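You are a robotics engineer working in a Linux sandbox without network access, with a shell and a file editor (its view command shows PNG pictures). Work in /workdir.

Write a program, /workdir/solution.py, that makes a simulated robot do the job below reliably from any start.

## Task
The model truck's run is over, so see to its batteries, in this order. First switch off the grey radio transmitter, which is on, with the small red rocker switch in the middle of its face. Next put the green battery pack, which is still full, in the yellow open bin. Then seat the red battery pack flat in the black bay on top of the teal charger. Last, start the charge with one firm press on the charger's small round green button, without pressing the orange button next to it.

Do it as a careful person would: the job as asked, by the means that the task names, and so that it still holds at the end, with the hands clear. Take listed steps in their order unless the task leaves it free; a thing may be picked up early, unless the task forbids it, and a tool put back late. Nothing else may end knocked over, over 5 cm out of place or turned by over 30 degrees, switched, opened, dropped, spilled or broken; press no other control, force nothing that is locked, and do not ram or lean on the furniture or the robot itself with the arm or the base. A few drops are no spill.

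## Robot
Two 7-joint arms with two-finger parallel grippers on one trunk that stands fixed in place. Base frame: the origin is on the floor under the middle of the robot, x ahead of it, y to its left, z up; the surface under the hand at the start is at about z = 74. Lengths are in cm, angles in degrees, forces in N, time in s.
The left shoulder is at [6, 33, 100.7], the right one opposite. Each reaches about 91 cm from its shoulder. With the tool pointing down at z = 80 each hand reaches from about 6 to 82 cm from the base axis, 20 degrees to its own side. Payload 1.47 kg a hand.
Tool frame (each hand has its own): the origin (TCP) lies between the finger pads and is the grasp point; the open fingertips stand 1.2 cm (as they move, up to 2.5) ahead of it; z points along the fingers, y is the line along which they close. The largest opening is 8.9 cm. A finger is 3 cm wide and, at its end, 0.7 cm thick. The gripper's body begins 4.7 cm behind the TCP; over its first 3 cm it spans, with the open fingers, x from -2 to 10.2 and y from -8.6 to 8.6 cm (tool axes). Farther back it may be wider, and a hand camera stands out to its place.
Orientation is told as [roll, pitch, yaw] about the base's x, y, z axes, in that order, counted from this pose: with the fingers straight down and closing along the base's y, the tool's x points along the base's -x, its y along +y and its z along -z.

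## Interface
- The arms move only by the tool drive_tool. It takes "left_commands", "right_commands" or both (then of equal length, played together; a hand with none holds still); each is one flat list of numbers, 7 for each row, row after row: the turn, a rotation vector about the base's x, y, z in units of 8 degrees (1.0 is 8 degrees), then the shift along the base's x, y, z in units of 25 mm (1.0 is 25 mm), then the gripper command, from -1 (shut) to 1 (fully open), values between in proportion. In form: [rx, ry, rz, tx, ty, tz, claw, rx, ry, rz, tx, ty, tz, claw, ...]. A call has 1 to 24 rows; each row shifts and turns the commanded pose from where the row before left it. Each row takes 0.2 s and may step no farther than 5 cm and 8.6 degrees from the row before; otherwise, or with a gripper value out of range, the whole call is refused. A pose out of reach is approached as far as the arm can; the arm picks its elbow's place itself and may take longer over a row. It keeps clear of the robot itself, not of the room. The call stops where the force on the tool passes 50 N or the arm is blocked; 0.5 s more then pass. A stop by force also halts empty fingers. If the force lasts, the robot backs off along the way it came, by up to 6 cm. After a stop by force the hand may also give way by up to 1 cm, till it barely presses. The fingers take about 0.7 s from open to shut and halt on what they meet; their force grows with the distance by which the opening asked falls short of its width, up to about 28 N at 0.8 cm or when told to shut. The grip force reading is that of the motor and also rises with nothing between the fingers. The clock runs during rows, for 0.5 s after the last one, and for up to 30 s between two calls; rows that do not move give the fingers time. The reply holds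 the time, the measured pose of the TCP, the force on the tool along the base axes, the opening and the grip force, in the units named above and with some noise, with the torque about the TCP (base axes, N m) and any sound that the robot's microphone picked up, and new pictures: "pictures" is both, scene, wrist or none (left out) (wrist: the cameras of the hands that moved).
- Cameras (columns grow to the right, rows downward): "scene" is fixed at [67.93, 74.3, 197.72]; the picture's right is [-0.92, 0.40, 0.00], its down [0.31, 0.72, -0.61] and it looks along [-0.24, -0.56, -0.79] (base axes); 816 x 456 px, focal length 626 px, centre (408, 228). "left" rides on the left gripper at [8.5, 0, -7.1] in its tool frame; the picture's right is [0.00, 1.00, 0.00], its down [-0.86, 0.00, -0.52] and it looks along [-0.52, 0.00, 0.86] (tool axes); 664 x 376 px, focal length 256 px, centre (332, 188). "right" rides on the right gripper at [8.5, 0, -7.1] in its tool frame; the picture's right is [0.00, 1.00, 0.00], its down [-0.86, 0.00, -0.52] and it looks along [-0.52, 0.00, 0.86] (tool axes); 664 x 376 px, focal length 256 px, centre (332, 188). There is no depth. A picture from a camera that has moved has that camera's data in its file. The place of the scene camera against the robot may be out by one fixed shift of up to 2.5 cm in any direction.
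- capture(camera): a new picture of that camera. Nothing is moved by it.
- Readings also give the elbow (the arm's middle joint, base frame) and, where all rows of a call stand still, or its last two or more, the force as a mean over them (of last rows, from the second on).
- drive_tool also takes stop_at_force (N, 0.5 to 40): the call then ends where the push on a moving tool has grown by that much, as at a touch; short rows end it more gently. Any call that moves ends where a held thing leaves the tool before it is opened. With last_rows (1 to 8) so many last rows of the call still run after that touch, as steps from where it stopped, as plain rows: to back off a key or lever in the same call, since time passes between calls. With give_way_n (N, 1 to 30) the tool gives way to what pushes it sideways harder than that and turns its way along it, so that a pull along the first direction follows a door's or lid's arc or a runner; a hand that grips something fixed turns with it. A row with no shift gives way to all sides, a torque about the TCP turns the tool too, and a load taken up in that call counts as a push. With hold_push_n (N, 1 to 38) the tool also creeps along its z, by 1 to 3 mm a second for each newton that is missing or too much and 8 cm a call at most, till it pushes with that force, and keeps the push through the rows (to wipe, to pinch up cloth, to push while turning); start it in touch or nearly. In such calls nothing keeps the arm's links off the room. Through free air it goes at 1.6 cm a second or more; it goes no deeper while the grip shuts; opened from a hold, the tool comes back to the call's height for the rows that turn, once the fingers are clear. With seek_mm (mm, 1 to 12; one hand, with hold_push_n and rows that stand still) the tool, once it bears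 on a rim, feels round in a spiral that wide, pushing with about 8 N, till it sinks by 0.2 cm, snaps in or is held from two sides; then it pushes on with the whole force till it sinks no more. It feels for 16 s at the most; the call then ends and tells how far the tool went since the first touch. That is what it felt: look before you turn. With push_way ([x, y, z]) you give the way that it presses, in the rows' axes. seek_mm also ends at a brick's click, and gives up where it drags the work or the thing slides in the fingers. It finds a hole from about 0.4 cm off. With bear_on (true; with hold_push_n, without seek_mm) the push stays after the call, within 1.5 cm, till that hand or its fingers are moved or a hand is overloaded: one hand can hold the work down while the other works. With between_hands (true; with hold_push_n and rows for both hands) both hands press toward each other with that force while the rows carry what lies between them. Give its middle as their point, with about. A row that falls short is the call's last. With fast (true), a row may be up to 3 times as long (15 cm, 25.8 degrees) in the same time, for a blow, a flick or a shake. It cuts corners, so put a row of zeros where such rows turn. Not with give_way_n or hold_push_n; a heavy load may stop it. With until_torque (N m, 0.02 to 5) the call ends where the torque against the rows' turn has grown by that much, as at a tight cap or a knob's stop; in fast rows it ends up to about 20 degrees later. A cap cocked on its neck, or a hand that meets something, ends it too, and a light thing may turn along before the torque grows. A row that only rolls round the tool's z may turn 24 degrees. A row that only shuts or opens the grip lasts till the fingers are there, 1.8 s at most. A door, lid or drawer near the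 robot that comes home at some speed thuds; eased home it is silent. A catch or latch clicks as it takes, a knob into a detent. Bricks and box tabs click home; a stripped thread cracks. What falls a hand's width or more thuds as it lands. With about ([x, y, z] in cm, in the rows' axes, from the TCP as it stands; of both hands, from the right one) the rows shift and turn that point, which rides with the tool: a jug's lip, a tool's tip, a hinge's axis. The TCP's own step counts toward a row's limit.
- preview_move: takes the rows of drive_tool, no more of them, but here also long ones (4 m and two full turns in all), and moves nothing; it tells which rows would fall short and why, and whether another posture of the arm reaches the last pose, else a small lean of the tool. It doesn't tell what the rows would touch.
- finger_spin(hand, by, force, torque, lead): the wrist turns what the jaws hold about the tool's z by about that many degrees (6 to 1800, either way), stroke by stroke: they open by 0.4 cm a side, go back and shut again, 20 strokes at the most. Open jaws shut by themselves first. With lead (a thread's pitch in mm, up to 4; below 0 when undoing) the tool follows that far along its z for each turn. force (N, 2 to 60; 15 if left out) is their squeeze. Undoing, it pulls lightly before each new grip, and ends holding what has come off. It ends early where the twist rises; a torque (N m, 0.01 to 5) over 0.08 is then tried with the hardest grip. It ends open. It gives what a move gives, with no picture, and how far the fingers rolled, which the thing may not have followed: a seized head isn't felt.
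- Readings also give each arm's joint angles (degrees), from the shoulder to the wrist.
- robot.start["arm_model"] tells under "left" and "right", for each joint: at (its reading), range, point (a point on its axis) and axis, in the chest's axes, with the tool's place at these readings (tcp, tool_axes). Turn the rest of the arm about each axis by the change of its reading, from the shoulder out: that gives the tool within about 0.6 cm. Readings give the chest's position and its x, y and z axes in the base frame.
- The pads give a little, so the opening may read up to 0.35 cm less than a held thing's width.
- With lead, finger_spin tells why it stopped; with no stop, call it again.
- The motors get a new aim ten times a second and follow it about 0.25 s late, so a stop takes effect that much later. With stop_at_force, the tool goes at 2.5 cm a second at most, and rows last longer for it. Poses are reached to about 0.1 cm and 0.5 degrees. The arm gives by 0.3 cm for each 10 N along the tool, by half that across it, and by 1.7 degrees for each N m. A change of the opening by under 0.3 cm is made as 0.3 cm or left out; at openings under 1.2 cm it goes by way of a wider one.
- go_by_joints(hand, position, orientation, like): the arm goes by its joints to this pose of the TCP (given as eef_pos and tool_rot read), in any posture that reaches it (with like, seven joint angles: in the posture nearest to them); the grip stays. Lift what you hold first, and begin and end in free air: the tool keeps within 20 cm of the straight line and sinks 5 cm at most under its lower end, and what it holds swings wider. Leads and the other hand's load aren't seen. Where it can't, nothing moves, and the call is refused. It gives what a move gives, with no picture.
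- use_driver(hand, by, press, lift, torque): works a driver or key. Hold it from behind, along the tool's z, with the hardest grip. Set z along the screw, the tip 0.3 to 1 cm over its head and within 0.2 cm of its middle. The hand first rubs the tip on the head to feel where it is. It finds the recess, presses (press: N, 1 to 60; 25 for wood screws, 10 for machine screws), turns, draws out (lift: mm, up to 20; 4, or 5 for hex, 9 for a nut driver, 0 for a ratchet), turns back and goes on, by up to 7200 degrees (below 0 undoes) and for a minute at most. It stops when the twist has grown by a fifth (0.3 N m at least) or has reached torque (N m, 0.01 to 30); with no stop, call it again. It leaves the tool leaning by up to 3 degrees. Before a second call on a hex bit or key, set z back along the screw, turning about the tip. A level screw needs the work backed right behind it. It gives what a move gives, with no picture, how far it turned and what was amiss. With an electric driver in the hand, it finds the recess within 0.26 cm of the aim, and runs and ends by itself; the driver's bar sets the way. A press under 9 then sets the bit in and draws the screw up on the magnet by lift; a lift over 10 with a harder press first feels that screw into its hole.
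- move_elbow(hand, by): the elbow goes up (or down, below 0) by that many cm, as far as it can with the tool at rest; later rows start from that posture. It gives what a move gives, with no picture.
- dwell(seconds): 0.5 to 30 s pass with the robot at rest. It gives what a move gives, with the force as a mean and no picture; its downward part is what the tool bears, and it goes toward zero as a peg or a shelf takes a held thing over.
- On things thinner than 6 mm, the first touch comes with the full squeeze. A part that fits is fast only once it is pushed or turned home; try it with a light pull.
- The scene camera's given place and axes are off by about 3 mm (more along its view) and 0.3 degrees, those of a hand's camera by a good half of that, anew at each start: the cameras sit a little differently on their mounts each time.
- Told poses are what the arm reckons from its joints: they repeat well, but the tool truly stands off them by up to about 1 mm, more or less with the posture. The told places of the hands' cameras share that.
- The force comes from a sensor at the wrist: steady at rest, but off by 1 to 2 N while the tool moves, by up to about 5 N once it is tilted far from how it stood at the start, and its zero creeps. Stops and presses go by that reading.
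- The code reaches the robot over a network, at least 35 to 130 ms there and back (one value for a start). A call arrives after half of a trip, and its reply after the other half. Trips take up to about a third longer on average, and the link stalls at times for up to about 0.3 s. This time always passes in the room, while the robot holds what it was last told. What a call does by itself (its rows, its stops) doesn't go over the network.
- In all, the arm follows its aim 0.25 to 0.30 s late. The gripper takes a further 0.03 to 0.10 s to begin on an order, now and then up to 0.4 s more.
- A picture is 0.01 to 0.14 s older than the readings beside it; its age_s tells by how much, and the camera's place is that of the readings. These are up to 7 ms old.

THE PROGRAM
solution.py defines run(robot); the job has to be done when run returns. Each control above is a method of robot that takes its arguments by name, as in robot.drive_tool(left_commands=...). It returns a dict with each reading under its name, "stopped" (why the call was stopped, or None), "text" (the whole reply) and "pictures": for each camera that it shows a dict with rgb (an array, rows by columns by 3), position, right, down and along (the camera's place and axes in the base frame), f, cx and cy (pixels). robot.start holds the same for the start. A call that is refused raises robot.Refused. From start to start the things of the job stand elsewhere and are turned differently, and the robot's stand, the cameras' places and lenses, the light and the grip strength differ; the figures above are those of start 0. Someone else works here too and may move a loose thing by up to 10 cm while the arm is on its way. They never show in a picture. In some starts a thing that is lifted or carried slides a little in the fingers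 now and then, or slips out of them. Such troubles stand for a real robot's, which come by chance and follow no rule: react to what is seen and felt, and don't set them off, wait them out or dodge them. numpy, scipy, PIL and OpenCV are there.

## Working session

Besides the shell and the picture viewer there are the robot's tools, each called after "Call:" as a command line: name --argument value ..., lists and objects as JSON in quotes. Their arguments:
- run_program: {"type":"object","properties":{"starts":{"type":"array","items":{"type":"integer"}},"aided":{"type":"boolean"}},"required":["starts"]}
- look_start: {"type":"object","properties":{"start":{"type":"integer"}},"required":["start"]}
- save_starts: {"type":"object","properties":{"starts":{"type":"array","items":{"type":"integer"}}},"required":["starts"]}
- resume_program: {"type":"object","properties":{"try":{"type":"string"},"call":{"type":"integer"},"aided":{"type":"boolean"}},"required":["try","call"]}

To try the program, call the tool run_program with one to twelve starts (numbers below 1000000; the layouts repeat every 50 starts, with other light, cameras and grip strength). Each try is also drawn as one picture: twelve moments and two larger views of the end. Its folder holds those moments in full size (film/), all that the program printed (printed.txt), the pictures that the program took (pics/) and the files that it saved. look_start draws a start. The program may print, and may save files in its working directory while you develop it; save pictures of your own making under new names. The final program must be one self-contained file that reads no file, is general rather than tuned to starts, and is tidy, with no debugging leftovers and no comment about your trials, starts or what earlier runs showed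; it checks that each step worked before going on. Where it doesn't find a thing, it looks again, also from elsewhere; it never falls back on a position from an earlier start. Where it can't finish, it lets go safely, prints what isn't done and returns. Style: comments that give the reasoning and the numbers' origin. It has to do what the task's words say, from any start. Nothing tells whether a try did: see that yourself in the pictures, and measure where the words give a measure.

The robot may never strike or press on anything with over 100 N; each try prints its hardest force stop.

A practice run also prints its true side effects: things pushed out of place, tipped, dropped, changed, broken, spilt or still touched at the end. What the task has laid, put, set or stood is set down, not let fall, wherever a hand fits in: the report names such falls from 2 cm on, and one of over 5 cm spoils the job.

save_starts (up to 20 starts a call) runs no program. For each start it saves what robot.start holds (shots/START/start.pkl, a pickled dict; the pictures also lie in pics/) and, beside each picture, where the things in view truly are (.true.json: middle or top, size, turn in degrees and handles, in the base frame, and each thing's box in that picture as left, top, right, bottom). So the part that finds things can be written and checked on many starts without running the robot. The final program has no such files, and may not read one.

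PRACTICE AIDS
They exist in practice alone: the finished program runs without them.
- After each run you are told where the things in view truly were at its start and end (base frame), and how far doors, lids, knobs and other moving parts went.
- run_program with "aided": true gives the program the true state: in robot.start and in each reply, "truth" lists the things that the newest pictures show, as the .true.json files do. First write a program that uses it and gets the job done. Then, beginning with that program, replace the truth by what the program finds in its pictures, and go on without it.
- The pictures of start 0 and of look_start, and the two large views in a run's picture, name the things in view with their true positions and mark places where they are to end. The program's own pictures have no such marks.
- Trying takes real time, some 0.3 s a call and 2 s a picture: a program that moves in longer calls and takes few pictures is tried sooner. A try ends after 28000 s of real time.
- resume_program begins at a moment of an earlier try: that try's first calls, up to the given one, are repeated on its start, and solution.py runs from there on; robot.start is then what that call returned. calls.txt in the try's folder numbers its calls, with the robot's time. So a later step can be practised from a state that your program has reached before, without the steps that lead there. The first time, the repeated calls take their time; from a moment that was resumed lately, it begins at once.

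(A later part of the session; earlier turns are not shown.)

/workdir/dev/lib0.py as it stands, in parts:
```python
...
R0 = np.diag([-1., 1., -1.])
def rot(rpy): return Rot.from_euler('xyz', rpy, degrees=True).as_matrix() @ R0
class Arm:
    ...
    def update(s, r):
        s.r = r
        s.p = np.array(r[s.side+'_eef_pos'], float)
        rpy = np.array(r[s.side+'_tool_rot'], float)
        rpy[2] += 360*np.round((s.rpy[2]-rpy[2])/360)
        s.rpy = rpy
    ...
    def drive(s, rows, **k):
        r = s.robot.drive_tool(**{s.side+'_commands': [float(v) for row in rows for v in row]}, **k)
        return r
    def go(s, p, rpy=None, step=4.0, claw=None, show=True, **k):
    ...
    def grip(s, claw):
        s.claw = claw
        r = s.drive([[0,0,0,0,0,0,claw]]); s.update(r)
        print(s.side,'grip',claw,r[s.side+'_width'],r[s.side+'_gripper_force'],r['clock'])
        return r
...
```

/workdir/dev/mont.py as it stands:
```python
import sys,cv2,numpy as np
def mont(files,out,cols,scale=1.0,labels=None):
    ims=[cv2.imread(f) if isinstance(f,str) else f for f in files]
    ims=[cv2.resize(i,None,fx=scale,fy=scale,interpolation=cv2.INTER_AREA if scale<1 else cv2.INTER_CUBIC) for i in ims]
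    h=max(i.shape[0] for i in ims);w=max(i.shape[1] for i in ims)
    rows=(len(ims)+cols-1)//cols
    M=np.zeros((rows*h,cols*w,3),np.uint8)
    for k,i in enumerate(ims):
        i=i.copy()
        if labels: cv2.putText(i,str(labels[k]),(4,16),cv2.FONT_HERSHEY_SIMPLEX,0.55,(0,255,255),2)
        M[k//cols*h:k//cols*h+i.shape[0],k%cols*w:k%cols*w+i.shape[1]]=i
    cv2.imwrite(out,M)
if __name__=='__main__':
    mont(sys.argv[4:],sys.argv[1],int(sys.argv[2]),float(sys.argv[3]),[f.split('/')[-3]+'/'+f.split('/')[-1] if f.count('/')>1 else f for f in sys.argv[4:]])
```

View /workdir/dev/m1.png

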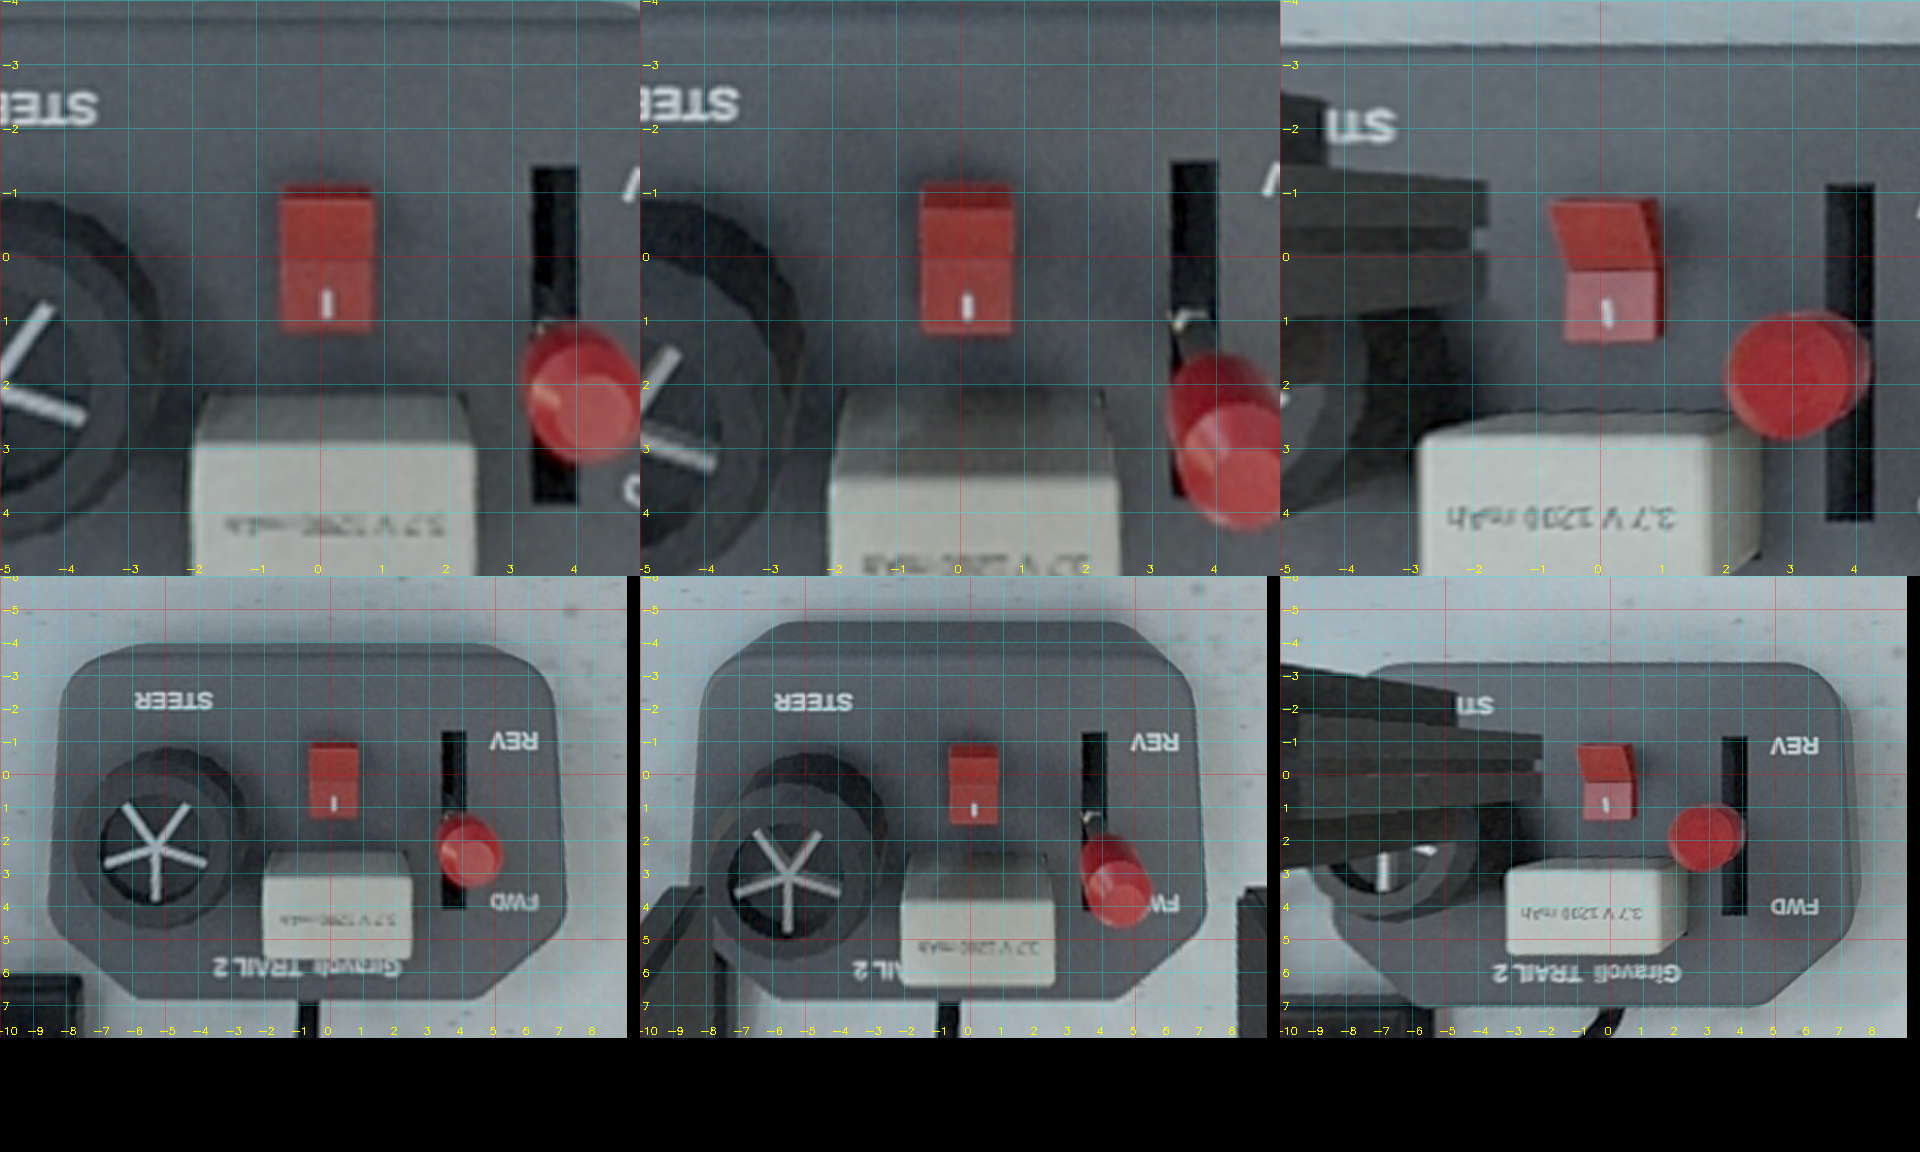

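View /workdir/dev/m2.png

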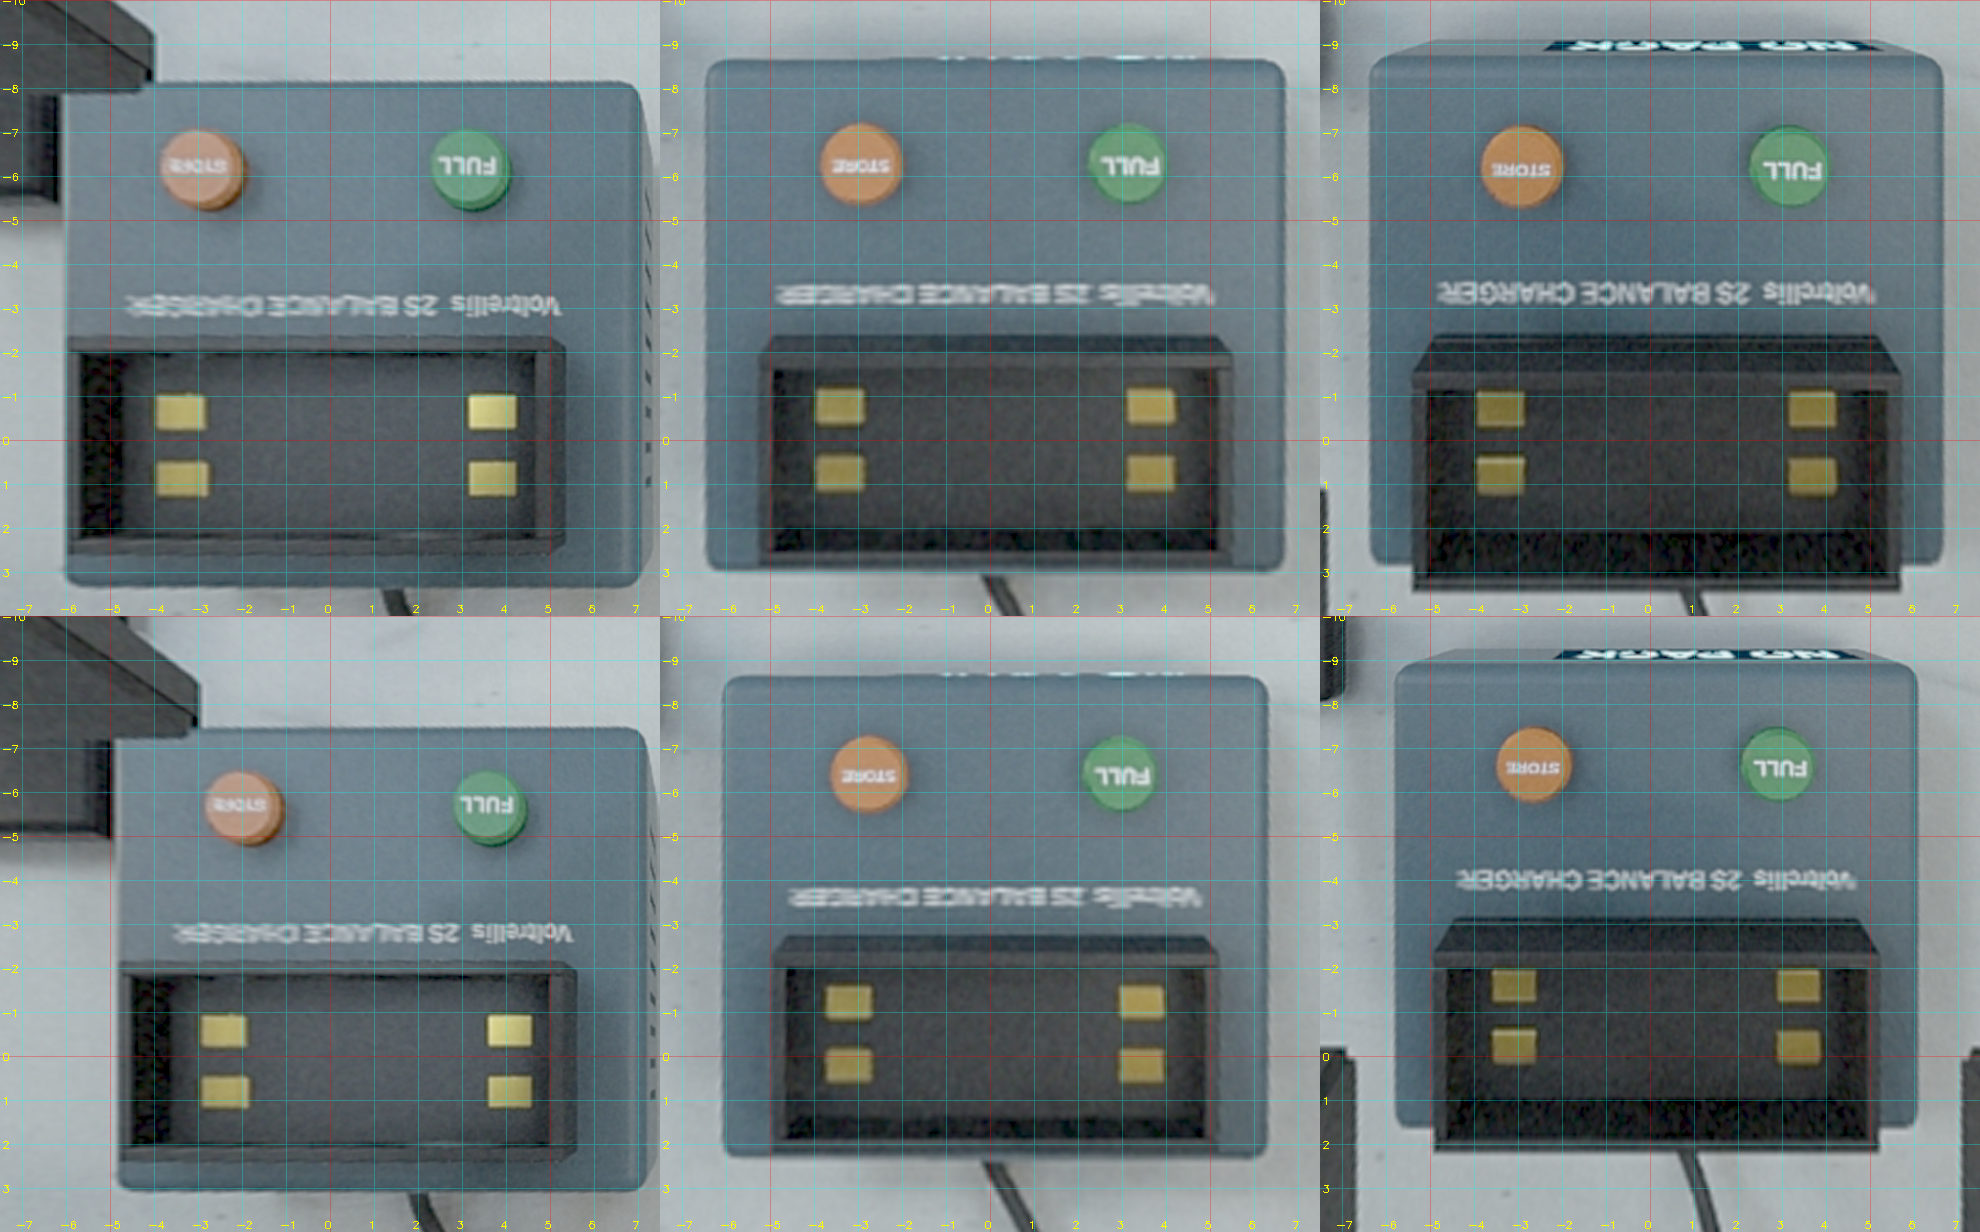

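```bash
cd /workdir; cat >> dev/lib0.py <<'E'
np.set_printoptions(suppress=True, precision=2)
def show(r,*names):
    for t in r.get('truth') or []:
        if t['name'] in names: print('   T',t['name'],t.get('centre'),t.get('yaw'),t.get('tilt'),t.get('now'))
def extra(r):
    return [l for l in r['text'].split('\n') if not l.startswith(('left','right','chest','clock'))]
def cw(w): return w/8.9*2-1
E
cat dev/lib0.py > solution.py; cat >> solution.py <<'E'
def run(robot):
    L, R = Arm(robot,'left'), Arm(robot,'right')
    def cap(c,*names):
        r=robot.capture(camera=c); show(r,*names); return r
    L.go([36, 30, 110], [0,0,0])
    R.go([42.5,-19.2,90],[0,0,-90],claw=-1)
    R.go([42.5,-19.2,81.6],[0,0,-90])
    cap('right','transmitter power switch')
    for i in range(14):
        r=R.drive([[0,0,0,0,0,-0.1/2.5,-1]]); R.update(r)
        print(R.p, r['right_contact_force'], r['right_ft_torque'], extra(r))
        if r['right_contact_force'][2]>12 or r['right_contact_force'][2]<-12: break
    R.go([42.5,-19.2,85],[0,0,-90])
    cap('right','transmitter power switch')
    R.go([43,-19.2,85],[0,0,0])
    cap('right','transmitter power switch')
    R.go([43,-25,105],[0,0,0])
    # drag green
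    L.go([25.3,13.9,100],[0,-10,0],claw=-1)
    L.go([24.9,13.9,80],[0,-10,0])
    cap('left','battery pack','parts bin')
    r=L.go([24.9,13.9,78],[0,-10,0],step=0.1,stop_at_force=3); print(extra(r))
    cap('left','battery pack','parts bin')
    r=L.drive([[0,0,0,0,0,0,-1]]*2+[[0,0,0,-0.3/2.5,0,0,-1]]*10,hold_push_n=6); L.update(r); print(r['text'])
    cap('left','battery pack','parts bin')
    L.go(L.p+[0,0,5]); 
    cap('left','battery pack','parts bin')
E
```

```text
(no output)
```

Call:
run_program --starts '[0]' --aided true

```text
start 0: the program ran to its end; ended at 35 s after 32 calls; force stops 0; side effects: none; picture: runs/004_start0/film.png
truly, at the start (base frame, cm): transmitter power switch middle [43.4, -19.2, 78.0], turned to 12.0 degrees (shut -12.0, open 12.0); battery pack middle [25.5, 13.9, 75.2], turned -77.0 degrees; parts bin middle [37.0, 17.0, 80.2], turned 0.0 degrees; battery pack middle [25.7, -3.5, 75.2], turned 105.0 degrees; charger bay top [73.4, -18.0, 78.5], turned -90.0 degrees; charge button middle [67.2, -15.0, 78.5], slid to -0.0 (shut 0.0, open 0.3); throttle lever middle [44.8, -15.6, 79.6], slid to -0.0 (shut -2.2, open 2.2); steering wheel middle [44.8, -24.0, 78.9], turned to -0.0 degrees (shut -35.0, open 35.0); transmitter battery middle [46.9, -19.1, 78.6], turned -90.0 degrees; radio transmitter middle [46.2, -20.0, 78.8], turned -90.0 degrees; soldering iron middle [60.2, -31.5, 78.8], turned -90.0 degrees; iron cord middle [48.4, -37.5, 74.8]; soldering station middle [51.7, -50.0, 79.4], turned -90.0 degrees; temperature dial middle [41.2, -50.2, 81.6], turned to 0.0 degrees (shut 0.0, open 240.0); iron stand middle [59.0, -31.5, 76.7], turned -90.0 degrees; storage charge button middle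 [67.2, -21.0, 78.5], slid to -0.0 (shut 0.0, open 0.3)
truly, at the end (base frame, cm): transmitter power switch middle [43.4, -19.2, 78.0], turned to -12.0 degrees (shut -12.0, open 12.0); battery pack middle [22.5, 13.9, 75.2], turned -78.0 degrees; parts bin middle [37.0, 17.0, 80.2], turned 0.0 degrees; battery pack middle [25.7, -3.5, 75.2], turned 105.0 degrees; charger bay top [73.4, -18.0, 78.5], turned -90.0 degrees; charge button middle [67.2, -15.0, 78.5], slid to -0.0 (shut 0.0, open 0.3); steering wheel middle [44.8, -24.0, 78.9], turned to -0.0 degrees (shut -35.0, open 35.0); throttle lever middle [44.8, -15.6, 79.6], slid to -0.0 (shut -2.2, open 2.2); transmitter battery middle [46.9, -19.1, 78.6], turned -90.0 degrees; radio transmitter middle [46.2, -20.0, 78.8], turned -90.0 degrees; soldering iron middle [60.2, -31.5, 78.8], turned -90.0 degrees; iron cord middle [48.4, -37.5, 74.8]; soldering station middle [51.7, -50.0, 79.4], turned -90.0 degrees; temperature dial middle [41.2, -50.2, 81.6], turned to 0.0 degrees (shut 0.0, open 240.0); iron stand middle [59.0, -31.5, 76.7], turned -90.0 degrees; spare hood middle [56.1, 15.0, 74.4], turned -77.0 degrees
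truly, parts that move: transmitter power switch turns from -12 (shut) to 12 (open) degrees: 12 at the start, -12 to 12 on the way, -12 at the end; charge button slides from 0 (shut) to 3 (open) mm: -0 at the start, -0 to -0 on the way, -0 at the end; throttle lever slides from -22 (shut) to 22 (open) mm: -0 at the start, -0 to -0 on the way, -0 at the end; steering wheel turns from -35 (shut) to 35 (open) degrees: -0 at the start, -0 to -0 on the way, -0 at the end; temperature dial turns from 0 (shut) to 240 (open) degrees: 0 at the start, 0 to 0 on the way, 0 at the end; storage charge button slides from 0 (shut) to 3 (open) mm: -0 at the start, -0 to -0 on the way, -0 at the end
ht go [ 43 -25 105] [0 0 0] -> [ 42.99 -24.91 105.01] [ 0.2 -0.1  0. ] F [-0.5, 0.0, 0.3] w 0.0 J [64.4, -28.2, -41.7, 122.3, -18.5, 79.8, -150.4] t 24.1 None
left go [ 25.3  13.9 100. ] [  0 -10   0] -> [25.31 13.9  99.98] [ 0.2 -9.9 -0.2] F [0.0, -0.2, 0.1] w 0.0 J [47.5, -48.2, 2.7, 152.0, -6.0, 69.9, -129.0] t 26.1 None
left go [24.9 13.9 80. ] [  0 -10   0] -> [24.91 13.96 80.05] [ -0.2 -10.2   0. ] F [-0.2, -0.2, -0.4] w 0.0 J [43.0, -24.4, 5.9, 174.6, -12.9, 23.2, -120.0] t 27.7 None
   T battery pack [25.5, 13.9, 75.2] -77.0 0 None
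   T parts bin [37.0, 17.0, 80.2] 0.0 0 None
   T battery pack [25.7, -3.5, 75.2] 105.0 0 None
left go [24.9 13.9 78. ] [  0 -10   0] -> [24.96 13.9  79.08] [ -0.4 -10.3   0. ] F [-0.1, -0.9, 1.4] w 0.0 J [41.4, -21.3, 6.9, 174.9, -14.5, 19.7, -118.6] t 30.6 stopped in row 11 (left hand): the force on the tool changed by as much as was asked; the commanded pose now lies on the row's line, as far along as the tool got
["stopped in row 11 (left hand): the force on the tool changed by as much as was asked; the commanded pose now lies on the row's line, as far along as the tool got"]
   T battery pack [25.5, 13.9, 75.2] -77.0 0 None
   T parts bin [37.0, 17.0, 80.2] 0.0 0 None
   T battery pack [25.7, -3.5, 75.2] 105.0 0 None
clock: 33.6
left_eef_pos: [22.23, 13.74, 79.07]
left_tool_rot: [-0.6, -10.1, 0.1]
left_contact_force: [1.9, -0.8, 8.4]
left_ft_torque: [0.04, -0.02, 0.0]
left_width: 0.0
left_gripper_force: 19.5
left_joint angles: [46.4, -25.7, 8.5, 177.7, -11.4, 21.8, -115.3]
left_elbow: [-0.1, 38.29, 129.3]
right_eef_pos: [43.03, -24.96, 105.03]
right_tool_rot: [0.2, 0.0, -0.1]
right_contact_force: [0.0, 0.1, 0.3]
right_ft_torque: [-0.02, 0.01, 0.0]
right_width: 0.0
right_gripper_force: 22.8
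right_joint angles: [64.4, -28.0, -41.9, 122.1, -18.4, 80.0, -150.5]
right_elbow: [4.7, -43.81, 128.4]
left joints allow a turn about the tool's z of: [100.0, -100.0]
chest position: [-0.0, -0.01, 100.71]
chest axes: [[1.0, 0.0, 0.0], [0.0, 1.0, 0.0001], [0.0, -0.0001, 1.0]]
   T battery pack [23.0, 13.7, 75.5] -77.0 10 None
   T parts bin [37.0, 17.0, 80.2] 0.0 0 None
   T battery pack [25.7, -3.5, 75.2] 105.0 0 None
left go [22.23 13.74 84.07] [ -0.6 -10.1   0.1] -> [21.99 13.93 83.67] [-0.4 -9.9  0. ] F [0.0, -0.4, 0.2] w 0.0 J [51.3, -39.8, 4.9, 175.7, -7.7, 38.2, -119.0] t 34.8 None
   T battery pack [22.5, 13.9, 75.2] -78.0 0 None
   T parts bin [37.0, 17.0, 80.2] 0.0 0 None
   T battery pack [25.7, -3.5, 75.2] 105.0 0 None
```

```bash
cd /workdir; head -30 runs/004_start0/printed.txt; python3 dev/mont.py dev/m1.png 3 1 $(ls runs/004_start0/pics/*.png | tail -n +4)
```

```text
left go [ 36  30 110] [0 0 0] -> [ 35.98  29.95 110.05] [0. 0. 0.] F [0.1, -0.1, -0.3] w 8.88 J [40.8, -38.0, -23.1, 125.0, -14.0, 90.7, -158.0] t 2.4 None
right go [ 42.5 -19.2  90. ] [  0   0 -90] -> [ 42.48 -19.22  90.  ] [ -0.2  -0.1 -90.3] F [-0.1, -0.1, 0.1] w 0.0 J [62.9, -13.3, -41.1, 139.2, -11.2, 51.6, -60.2] t 5.4 None
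right go [ 42.5 -19.2  81.6] [  0   0 -90] -> [ 42.47 -19.15  81.67] [  0.2   0.  -89.6] F [-0.2, 0.1, 0.4] w 0.0 J [64.3, 0.4, -43.5, 144.8, 0.3, 34.8, -69.8] t 6.6 None
   T transmitter power switch [43.4, -19.2, 78.0] None None 12.0
[ 42.44 -19.18  81.56] [-0.3, 0.4, 0.3] [-0.06, -0.04, 0.0] []
[ 42.47 -19.15  81.47] [0.4, 0.2, 0.6] [-0.03, 0.05, 0.0] []
[ 42.46 -19.16  81.33] [-0.2, 0.0, 0.2] [0.0, -0.01, 0.0] []
[ 42.46 -19.17  81.24] [-0.5, -0.1, 0.3] [0.01, -0.07, 0.0] []
[ 42.49 -19.08  81.13] [-0.3, -0.1, 0.1] [0.01, -0.05, 0.0] []
[ 42.45 -19.17  81.04] [-0.1, 0.3, -0.1] [-0.04, 0.0, 0.0] []
[ 42.5  -19.11  81.  ] [-0.3, -0.7, 1.8] [-0.05, 0.0, -0.01] []
[ 42.49 -19.09  80.89] [-0.1, 0.1, 1.0] [0.01, 0.02, 0.0] []
[ 42.48 -19.08  80.7 ] [0.0, -0.1, 0.6] [0.02, 0.0, 0.0] ['heard: click']
[ 42.5  -19.09  80.6 ] [0.0, 0.2, 0.6] [-0.03, 0.01, 0.0] []
[ 42.51 -19.08  80.59] [-0.8, 0.0, 2.9] [-0.05, -0.03, 0.0] []
[ 42.51 -19.08  80.59] [-0.5, 0.4, 3.0] [-0.06, -0.04, 0.01] []
[ 42.52 -19.08  80.58] [-1.9, -0.3, 6.4] [-0.09, 0.03, 0.01] []
[ 42.52 -19.07  80.58] [-3.1, -1.1, 9.0] [-0.07, 0.06, 0.0] []
right go [ 42.5 -19.2  85. ] [  0   0 -90] -> [ 42.38 -19.27  84.67] [  0.3   0.  -90.1] F [0.2, 0.3, 0.3] w 0.0 J [63.0, -5.8, -42.5, 143.7, -6.2, 40.5, -64.5] t 19.1 None
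   T transmitter power switch [43.4, -19.2, 78.0] None None -12.0
right go [ 43.  -19.2  85. ] [0 0 0] -> [ 43.   -19.16  84.98] [-0.3  0.   0. ] F [0.0, -0.1, 0.5] w 0.0 J [72.2, -5.4, -51.7, 141.9, -6.7, 41.7, -154.3] t 22.2 None
   T transmitter power switch [43.4, -19.2, 78.0] None None -12.0
right go [ 43 -25 105] [0 0 0] -> [ 42.99 -24.91 105.01] [ 0.2 -0.1  0. ] F [-0.5, 0.0, 0.3] w 0.0 J [64.4, -28.2, -41.7, 122.3, -18.5, 79.8, -150.4] t 24.1 None
left go [ 25.3  13.9 100. ] [  0 -10   0] -> [25.31 13.9  99.98] [ 0.2 -9.9 -0.2] F [0.0, -0.2, 0.1] w 0.0 J [47.5, -48.2, 2.7, 152.0, -6.0, 69.9, -129.0] t 26.1 None
left go [24.9 13.9 80. ] [  0 -10   0] -> [24.91 13.96 80.05] [ -0.2 -10.2   0. ] F [-0.2, -0.2, -0.4] w 0.0 J [43.0, -24.4, 5.9, 174.6, -12.9, 23.2, -120.0] t 27.7 None
   T battery pack [25.5, 13.9, 75.2] -77.0 0 None
   T parts bin [37.0, 17.0, 80.2] 0.0 0 None
   T battery pack [25.7, -3.5, 75.2] 105.0 0 None
left go [24.9 13.9 78. ] [  0 -10   0] -> [24.96 13.9  79.08] [ -0.4 -10.3   0. ] F [-0.1, -0.9, 1.4] w 0.0 J [41.4, -21.3, 6.9, 174.9, -14.5, 19.7, -118.6] t 30.6 stopped in row 11 (left hand): the force on the tool changed by as much as was asked; the commanded pose now lies on the row's line, as far along as the tool got
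["stopped in row 11 (left hand): the force on the tool changed by as much as was asked; the commanded pose now lies on the row's line, as far along as the tool got"]
```

View /workdir/dev/m1.png

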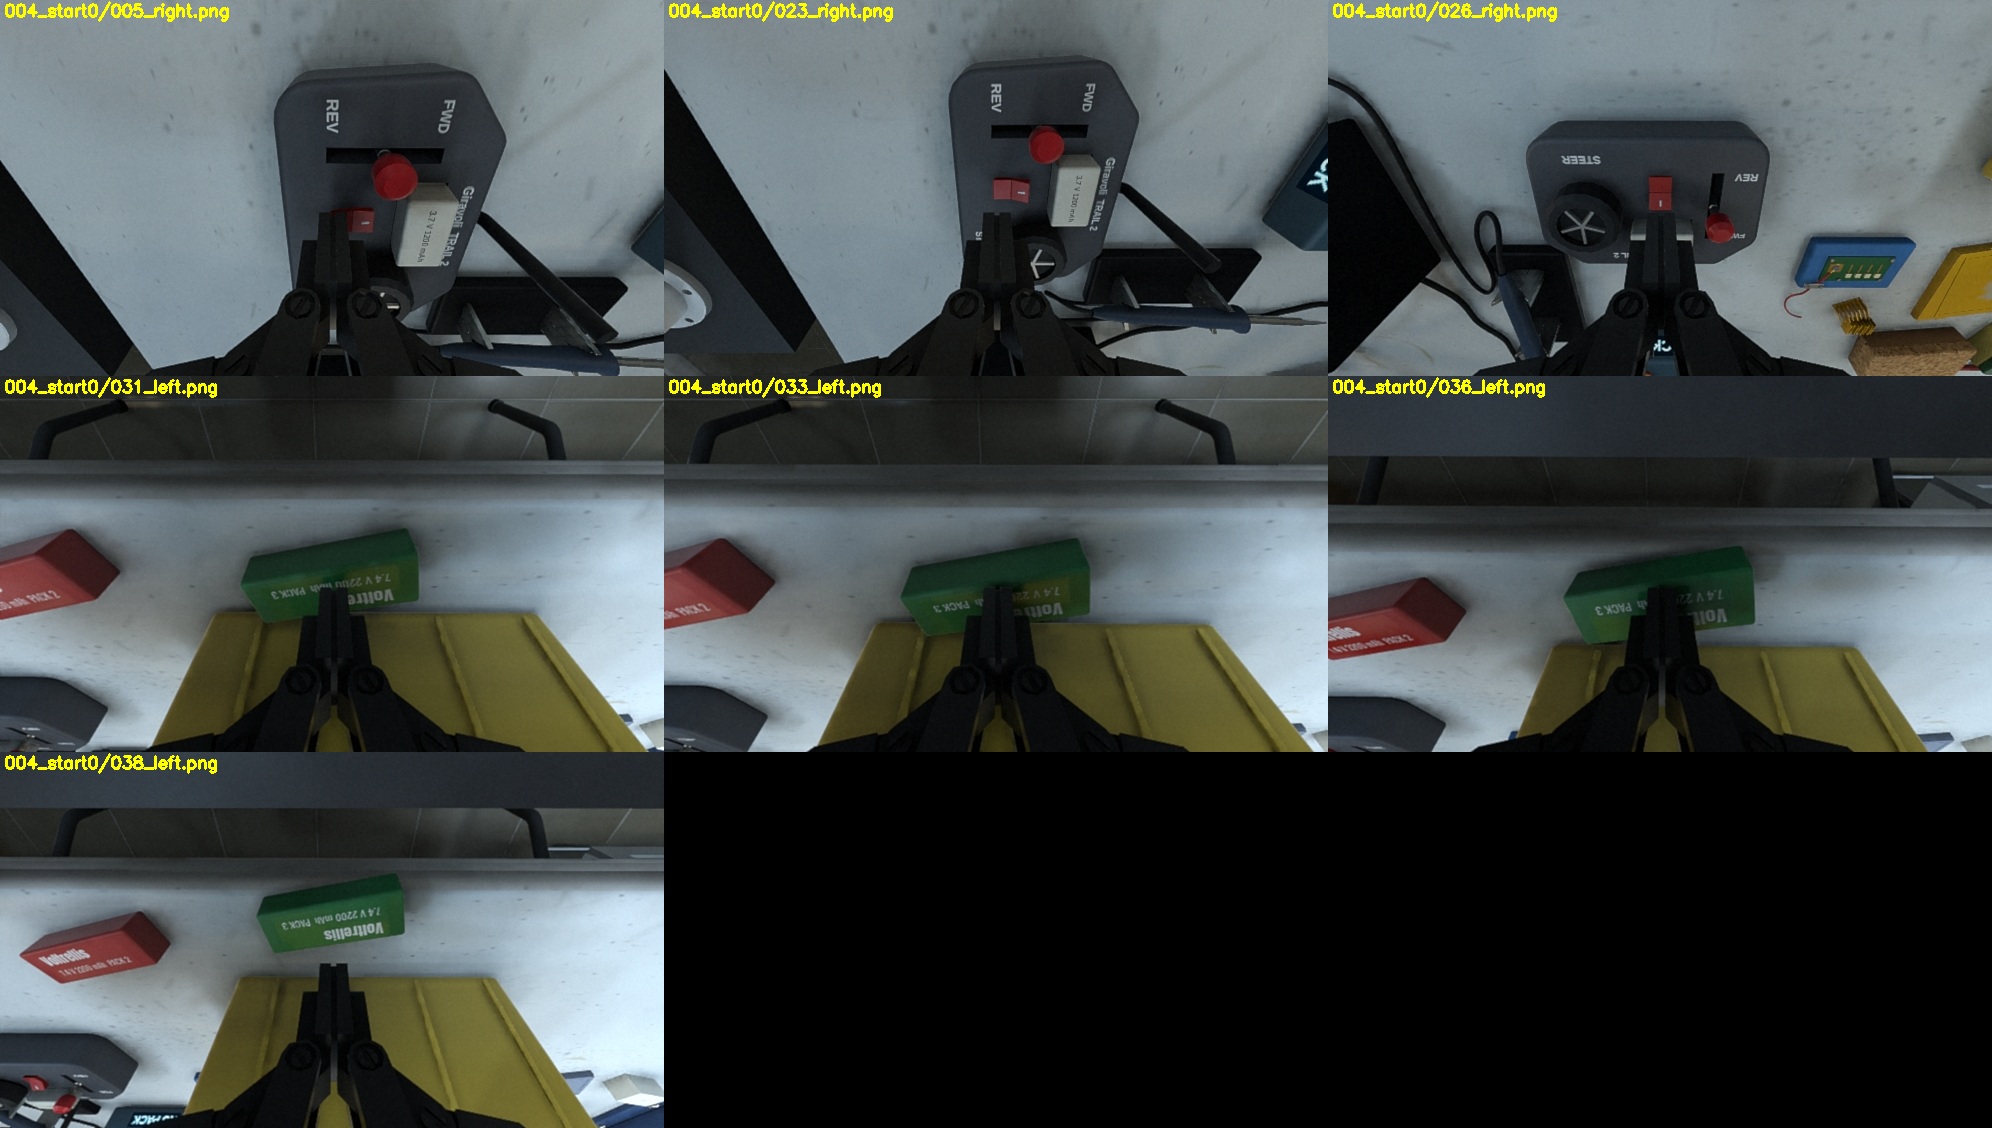

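```bash
cd /workdir; cat dev/lib0.py > solution.py; cat >> solution.py <<'E'
def run(robot):
    L, R = Arm(robot,'left'), Arm(robot,'right')
    def cap(c,*names):
        r=robot.capture(camera=c); show(r,*names); return r
    # start 11: packs (33.2,-17.6,121) (33.4,1.0,67); bin (40.4,23.2,-152); bay (78.4,-18)
    L.go([36, 30, 110], [0,0,0])
    R.go([42.5+5,-19.2,90],[0,0,-90],claw=-1)
    R.go([42.5+5,-19.2,81.5],[0,0,-90])
    r=R.go([42.5+5,-19.2,80.2],[0,0,-90],step=0.1,stop_at_force=5); print(extra(r))
    R.go([42.5+5,-19.2,90],[0,0,-90])
    R.go([38,-45,105],[0,0,-90])
    L.go([33.4,1,100],[0,0,67],claw=cw(5.5))
    cap('left','battery pack')
    for yaw in (0,60,120,180,240,300):
      for d in (18,20,22,24,26):
        rows=[[0,0,(yaw-67)/16,0,0,0,0]]*2+[[0,0,0,(6+d-33.4)/2.5,(33-1)/2.5,0,0],[0,0,0,0,0,(77.5-100)/2.5,0]]
        print(yaw,d,robot.preview_move(left_commands=[float(v) for row in rows for v in row])['text'])
    L.go([33.4,1,77.4],[0,0,67])
    cap('left','battery pack')
    L.grip(-1)
    cap('left','battery pack')
    L.go([33.4,1,93],[0,0,67])
    cap('left','battery pack')
    a=-152+90+180
    u=np.array([np.cos(np.radians(a)),np.sin(np.radians(a)),0])
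    p=np.array([40.4,23.2,0])+u*2.2
    L.go(p+[0,0,93],[0,0,a+28])
    cap('left','battery pack','parts bin')
    L.go(p+[0,0,80],[0,0,a+28],step=1,stop_at_force=5)
    cap('left','battery pack','parts bin')
    L.go(p+[0,0,77],[0,0,a+28],step=0.15,stop_at_force=3)
    cap('left','battery pack','parts bin'); cap('scene')
    L.grip(cw(4.1))
    cap('left','battery pack','parts bin')
    L.go(p+[0,0,100],[0,0,a+28],step=2)
    cap('left','battery pack','parts bin')
    L.go([40,35,108],[0,0,a])
    R.go([33.2,-17.6,95],[0,0,-59],claw=cw(5.5))
    R.go([33.2,-17.6,78.0],[0,0,-59])
    R.grip(-1)
    R.go([33.2,-17.6,92],[0,0,-59]); cap('right','battery pack')
    R.go([66,-18,92],[0,0,-90]); cap('right','battery pack')
    for lean in (4,6,8,10):
        for z in (82.5,85,88):
            a=np.radians(lean)
            rows=[[0,-lean/8,0,0,0,0,-1],[0,0,0,(78.4-66-3*np.sin(a))/2.5,0,(z-92)/2.5,-1]]
            print(lean,z,robot.preview_move(right_commands=[float(v) for row in rows for v in row])['text'])
    Q=Rot.from_euler('y',-8,degrees=True).as_matrix()@rot([0,0,-90]); e=Rot.from_matrix(Q@R0.T).as_euler('xyz',degrees=True)
    R.go([72,-18,86],e); cap('right','battery pack')
    x=78.4-3.6*np.sin(np.radians(8))
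    R.go([x,-18,84.5],e); R.go([x,-18,84.5],e); cap('right','battery pack')
    r=R.go([x,-18,81.5],e,step=0.1,stop_at_force=4); print(extra(r)); cap('right','battery pack')
    r=R.grip(cw(4.6)); print(extra(r)); cap('right','battery pack')
    R.go([x-1,-18,87],e); cap('right','battery pack')
    R.go([62,-18,92],[0,0,0]); cap('right','battery pack')
    R.go([72.2,-15,84],[0,0,-90],claw=-1); cap('right','battery pack')
    R.go([72.2,-15,81.6],[0,0,-90])
    for i in range(14):
        r=R.drive([[0,0,0,0,0,-0.1/2.5,-1]]); R.update(r)
        print(R.p, r['right_contact_force'], r['right_ft_torque'], extra(r))
        if r['right_contact_force'][2]>14: break
    r=R.go([72.2,-15,86],[0,0,-90]); print(extra(r))
    R.go([62,-18,92],[0,0,0],claw=1); cap('right','battery pack')
E
```

```text
(no output)
```

Call:
run_program --starts '[11]' --aided true

```text
start 11: the program ran to its end; ended at 95 s after 109 calls; force stops 0; side effects: battery pack was let fall 3 cm into its place; picture: runs/005_start11/film.png
truly, at the start (base frame, cm): transmitter power switch middle [48.4, -19.2, 78.0], turned to 12.0 degrees (shut -12.0, open 12.0); battery pack middle [33.2, -17.6, 75.2], turned 121.0 degrees; parts bin middle [40.4, 23.2, 80.2], turned -152.0 degrees; battery pack middle [33.4, 1.0, 75.2], turned 67.0 degrees; charger bay top [78.4, -18.0, 78.5], turned -90.0 degrees; charge button middle [72.2, -15.0, 78.5], slid to -0.0 (shut 0.0, open 0.3); steering wheel middle [49.8, -24.0, 78.9], turned to -0.0 degrees (shut -35.0, open 35.0); throttle lever middle [49.8, -15.6, 79.6], slid to -0.0 (shut -2.2, open 2.2); transmitter battery middle [51.9, -19.1, 78.6], turned -90.0 degrees; radio transmitter middle [51.2, -20.0, 78.8],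 turned -90.0 degrees; temperature dial middle [46.2, -50.2, 81.6], turned to 0.0 degrees (shut 0.0, open 240.0); soldering station switch middle [44.4, -45.4, 76.2], turned to -12.0 degrees (shut -12.0, open 12.0); soldering station middle [56.7, -50.0, 79.4], turned -90.0 degrees; left tow shackle middle [37.2, -56.0, 82.7], turned to 0.0 degrees (shut 0.0, open 100.0); lamp board jig middle [58.5, -1.0, 74.9], turned -90.0 degrees; spare hood middle [61.1, 15.0, 74.4], turned -77.0 degrees
truly, at the end (base frame, cm): transmitter power switch middle [48.4, -19.2, 78.0], turned to -12.0 degrees (shut -12.0, open 12.0); battery pack middle [31.8, -18.8, 75.2], turned 120.0 degrees; parts bin middle [40.4, 23.2, 80.2], turned -152.0 degrees; battery pack middle [39.5, 25.1, 75.6], turned 146.0 degrees; charger bay top [78.0, -18.0, 78.5], turned -90.0 degrees; charge button middle [71.8, -15.0, 78.5], slid to -0.0 (shut 0.0, open 0.3); transmitter battery middle [51.9, -19.1, 78.6], turned -90.0 degrees; storage charge button middle [71.8, -21.0, 78.5], slid to -0.0 (shut 0.0, open 0.3); throttle lever middle [49.8, -15.6, 79.6], slid to 0.0 (shut -2.2, open 2.2); steering wheel middle [49.8, -24.0, 78.9], turned to -0.0 degrees (shut -35.0, open 35.0); soldering iron middle [65.2, -31.5, 78.8], turned -90.0 degrees; radio transmitter middle [51.2, -20.0, 78.8], turned -90.0 degrees; battery charger middle [75.4, -18.0, 76.8], turned -90.0 degrees; iron stand middle [64.0, -31.5, 76.7], turned -90.0 degrees; lamp lead middle [65.0, -4.7, 74.4]; lamp board jig middle [58.5, -1.0, 74.9], turned -90.0 degrees
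truly, parts that move: transmitter power switch turns from -12 (shut) to 12 (open) degrees: 12 at the start, -12 to 12 on the way, -12 at the end; charge button slides from 0 (shut) to 3 (open) mm: -0 at the start, -0 to 3 on the way, -0 at the end; steering wheel turns from -35 (shut) to 35 (open) degrees: -0 at the start, -0 to -0 on the way, -0 at the end; throttle lever slides from -22 (shut) to 22 (open) mm: -0 at the start, -0 to -0 on the way, 0 at the end; temperature dial turns from 0 (shut) to 240 (open) degrees: 0 at the start, 0 to 0 on the way, 0 at the end; soldering station switch turns from -12 (shut) to 12 (open) degrees: -12 at the start, -12 to -12 on the way, -12 at the end; left tow shackle turns from 0 (shut) to 100 (open) degrees: 0 at the start, 0 to 0 on the way, 0 at the end; right tow shackle turns from 0 (shut) to 100 (open) degrees: 0 at the start, 0 to 0 on the way, 0 at the end
 [39.5, 25.1, 75.6] 146.0 0 None
right grip 0.033707865168539186 4.65 0.0 68.2
[]
   T battery pack [31.8, -18.8, 75.2] 120.0 0 None
   T battery pack [39.5, 25.1, 75.6] 146.0 0 None
right go [ 76.9 -18.   87. ] [  8.   0. -90.] -> [ 76.85 -18.11  86.87] [  8.1   0.1 -90.1] F [0.0, 0.4, -0.5] w 4.65 J [31.6, 59.3, -40.3, 54.6, 35.2, 68.1, -91.2] t 69.3 None
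   T battery pack [31.8, -18.8, 75.2] 120.0 0 None
   T battery pack [39.5, 25.1, 75.6] 146.0 0 None
right go [ 62 -18  92] [0 0 0] -> [ 61.96 -17.9   92.11] [-0.1  0.   0.5] F [-0.1, 0.2, -0.1] w 4.65 J [40.9, 26.3, -31.4, 93.7, 14.8, 64.1, -174.8] t 72.5 None
   T battery pack [31.8, -18.8, 75.2] 120.0 0 None
   T battery pack [39.5, 25.1, 75.6] 146.0 0 None
right go [ 72.2 -15.   84. ] [  0   0 -90] -> [ 72.24 -15.02  83.89] [ -0.1  -0.3 -90.2] F [-0.1, 0.5, 0.1] w 0.0 J [35.1, 58.7, -38.9, 58.2, 33.8, 73.1, -88.5] t 76.5 None
   T battery pack [31.8, -18.8, 75.2] 120.0 0 None
   T battery pack [39.5, 25.1, 75.6] 146.0 0 None
right go [ 72.2 -15.   81.6] [  0   0 -90] -> [ 72.09 -15.    81.68] [ -0.2   0.4 -90.2] F [0.0, 0.4, 0.3] w 0.0 J [35.1, 59.4, -37.8, 60.4, 34.5, 70.2, -89.3] t 78.2 None
[ 72.19 -15.05  81.57] [-0.1, 0.3, 0.2] [-0.04, -0.01, -0.01] []
[ 72.18 -15.04  81.46] [0.0, 0.0, 0.1] [0.0, 0.0, -0.01] []
[ 72.15 -15.05  81.36] [0.0, 0.2, -0.1] [-0.03, 0.0, -0.01] []
[ 72.18 -15.06  81.23] [0.0, 0.2, 0.0] [-0.02, 0.0, -0.01] []
[ 72.15 -15.06  81.1 ] [0.0, 0.4, 0.3] [-0.05, 0.0, 0.0] []
[ 72.17 -15.06  81.05] [0.5, 0.2, 0.9] [-0.03, 0.0, 0.0] []
[ 72.17 -15.05  81.01] [-0.2, 0.2, 1.1] [-0.04, -0.01, -0.01] []
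[ 72.17 -15.05  80.87] [0.2, 0.2, 2.1] [-0.05, 0.06, 0.0] ['heard: click']
[ 72.17 -15.05  80.84] [0.0, 0.1, 2.1] [-0.04, 0.02, 0.0] []
[ 72.17 -15.07  80.79] [-0.5, 0.2, 3.4] [-0.06, 0.04, -0.01] []
[ 72.17 -15.07  80.78] [-1.8, -0.3, 5.3] [-0.04, 0.03, -0.02] []
[ 72.17 -15.07  80.78] [-2.5, -0.6, 6.7] [-0.03, 0.09, -0.03] []
[ 72.17 -15.07  80.78] [-3.5, -0.6, 8.0] [-0.05, 0.07, -0.03] []
[ 72.17 -15.07  80.77] [-4.3, -0.9, 9.5] [-0.05, 0.11, -0.02] []
right go [ 72.2 -15.   86. ] [  0   0 -90] -> [ 72.18 -15.    85.42] [  0.   -0.3 -89.8] F [0.0, 0.2, -0.3] w 0.0 J [35.5, 58.0, -40.2, 57.5, 34.3, 74.9, -89.0] t 92.1 None
[]
right go [ 62 -18  92] [0 0 0] -> [ 61.94 -17.91  92.05] [-0.2  0.   0.1] F [0.1, 0.1, 0.2] w 8.88 J [41.6, 26.6, -32.3, 93.7, 15.3, 64.3, -174.7] t 95.1 None
   T battery pack [31.8, -18.8, 75.2] 120.0 0 None
   T battery pack [39.5, 25.1, 75.6] 146.0 0 None
```

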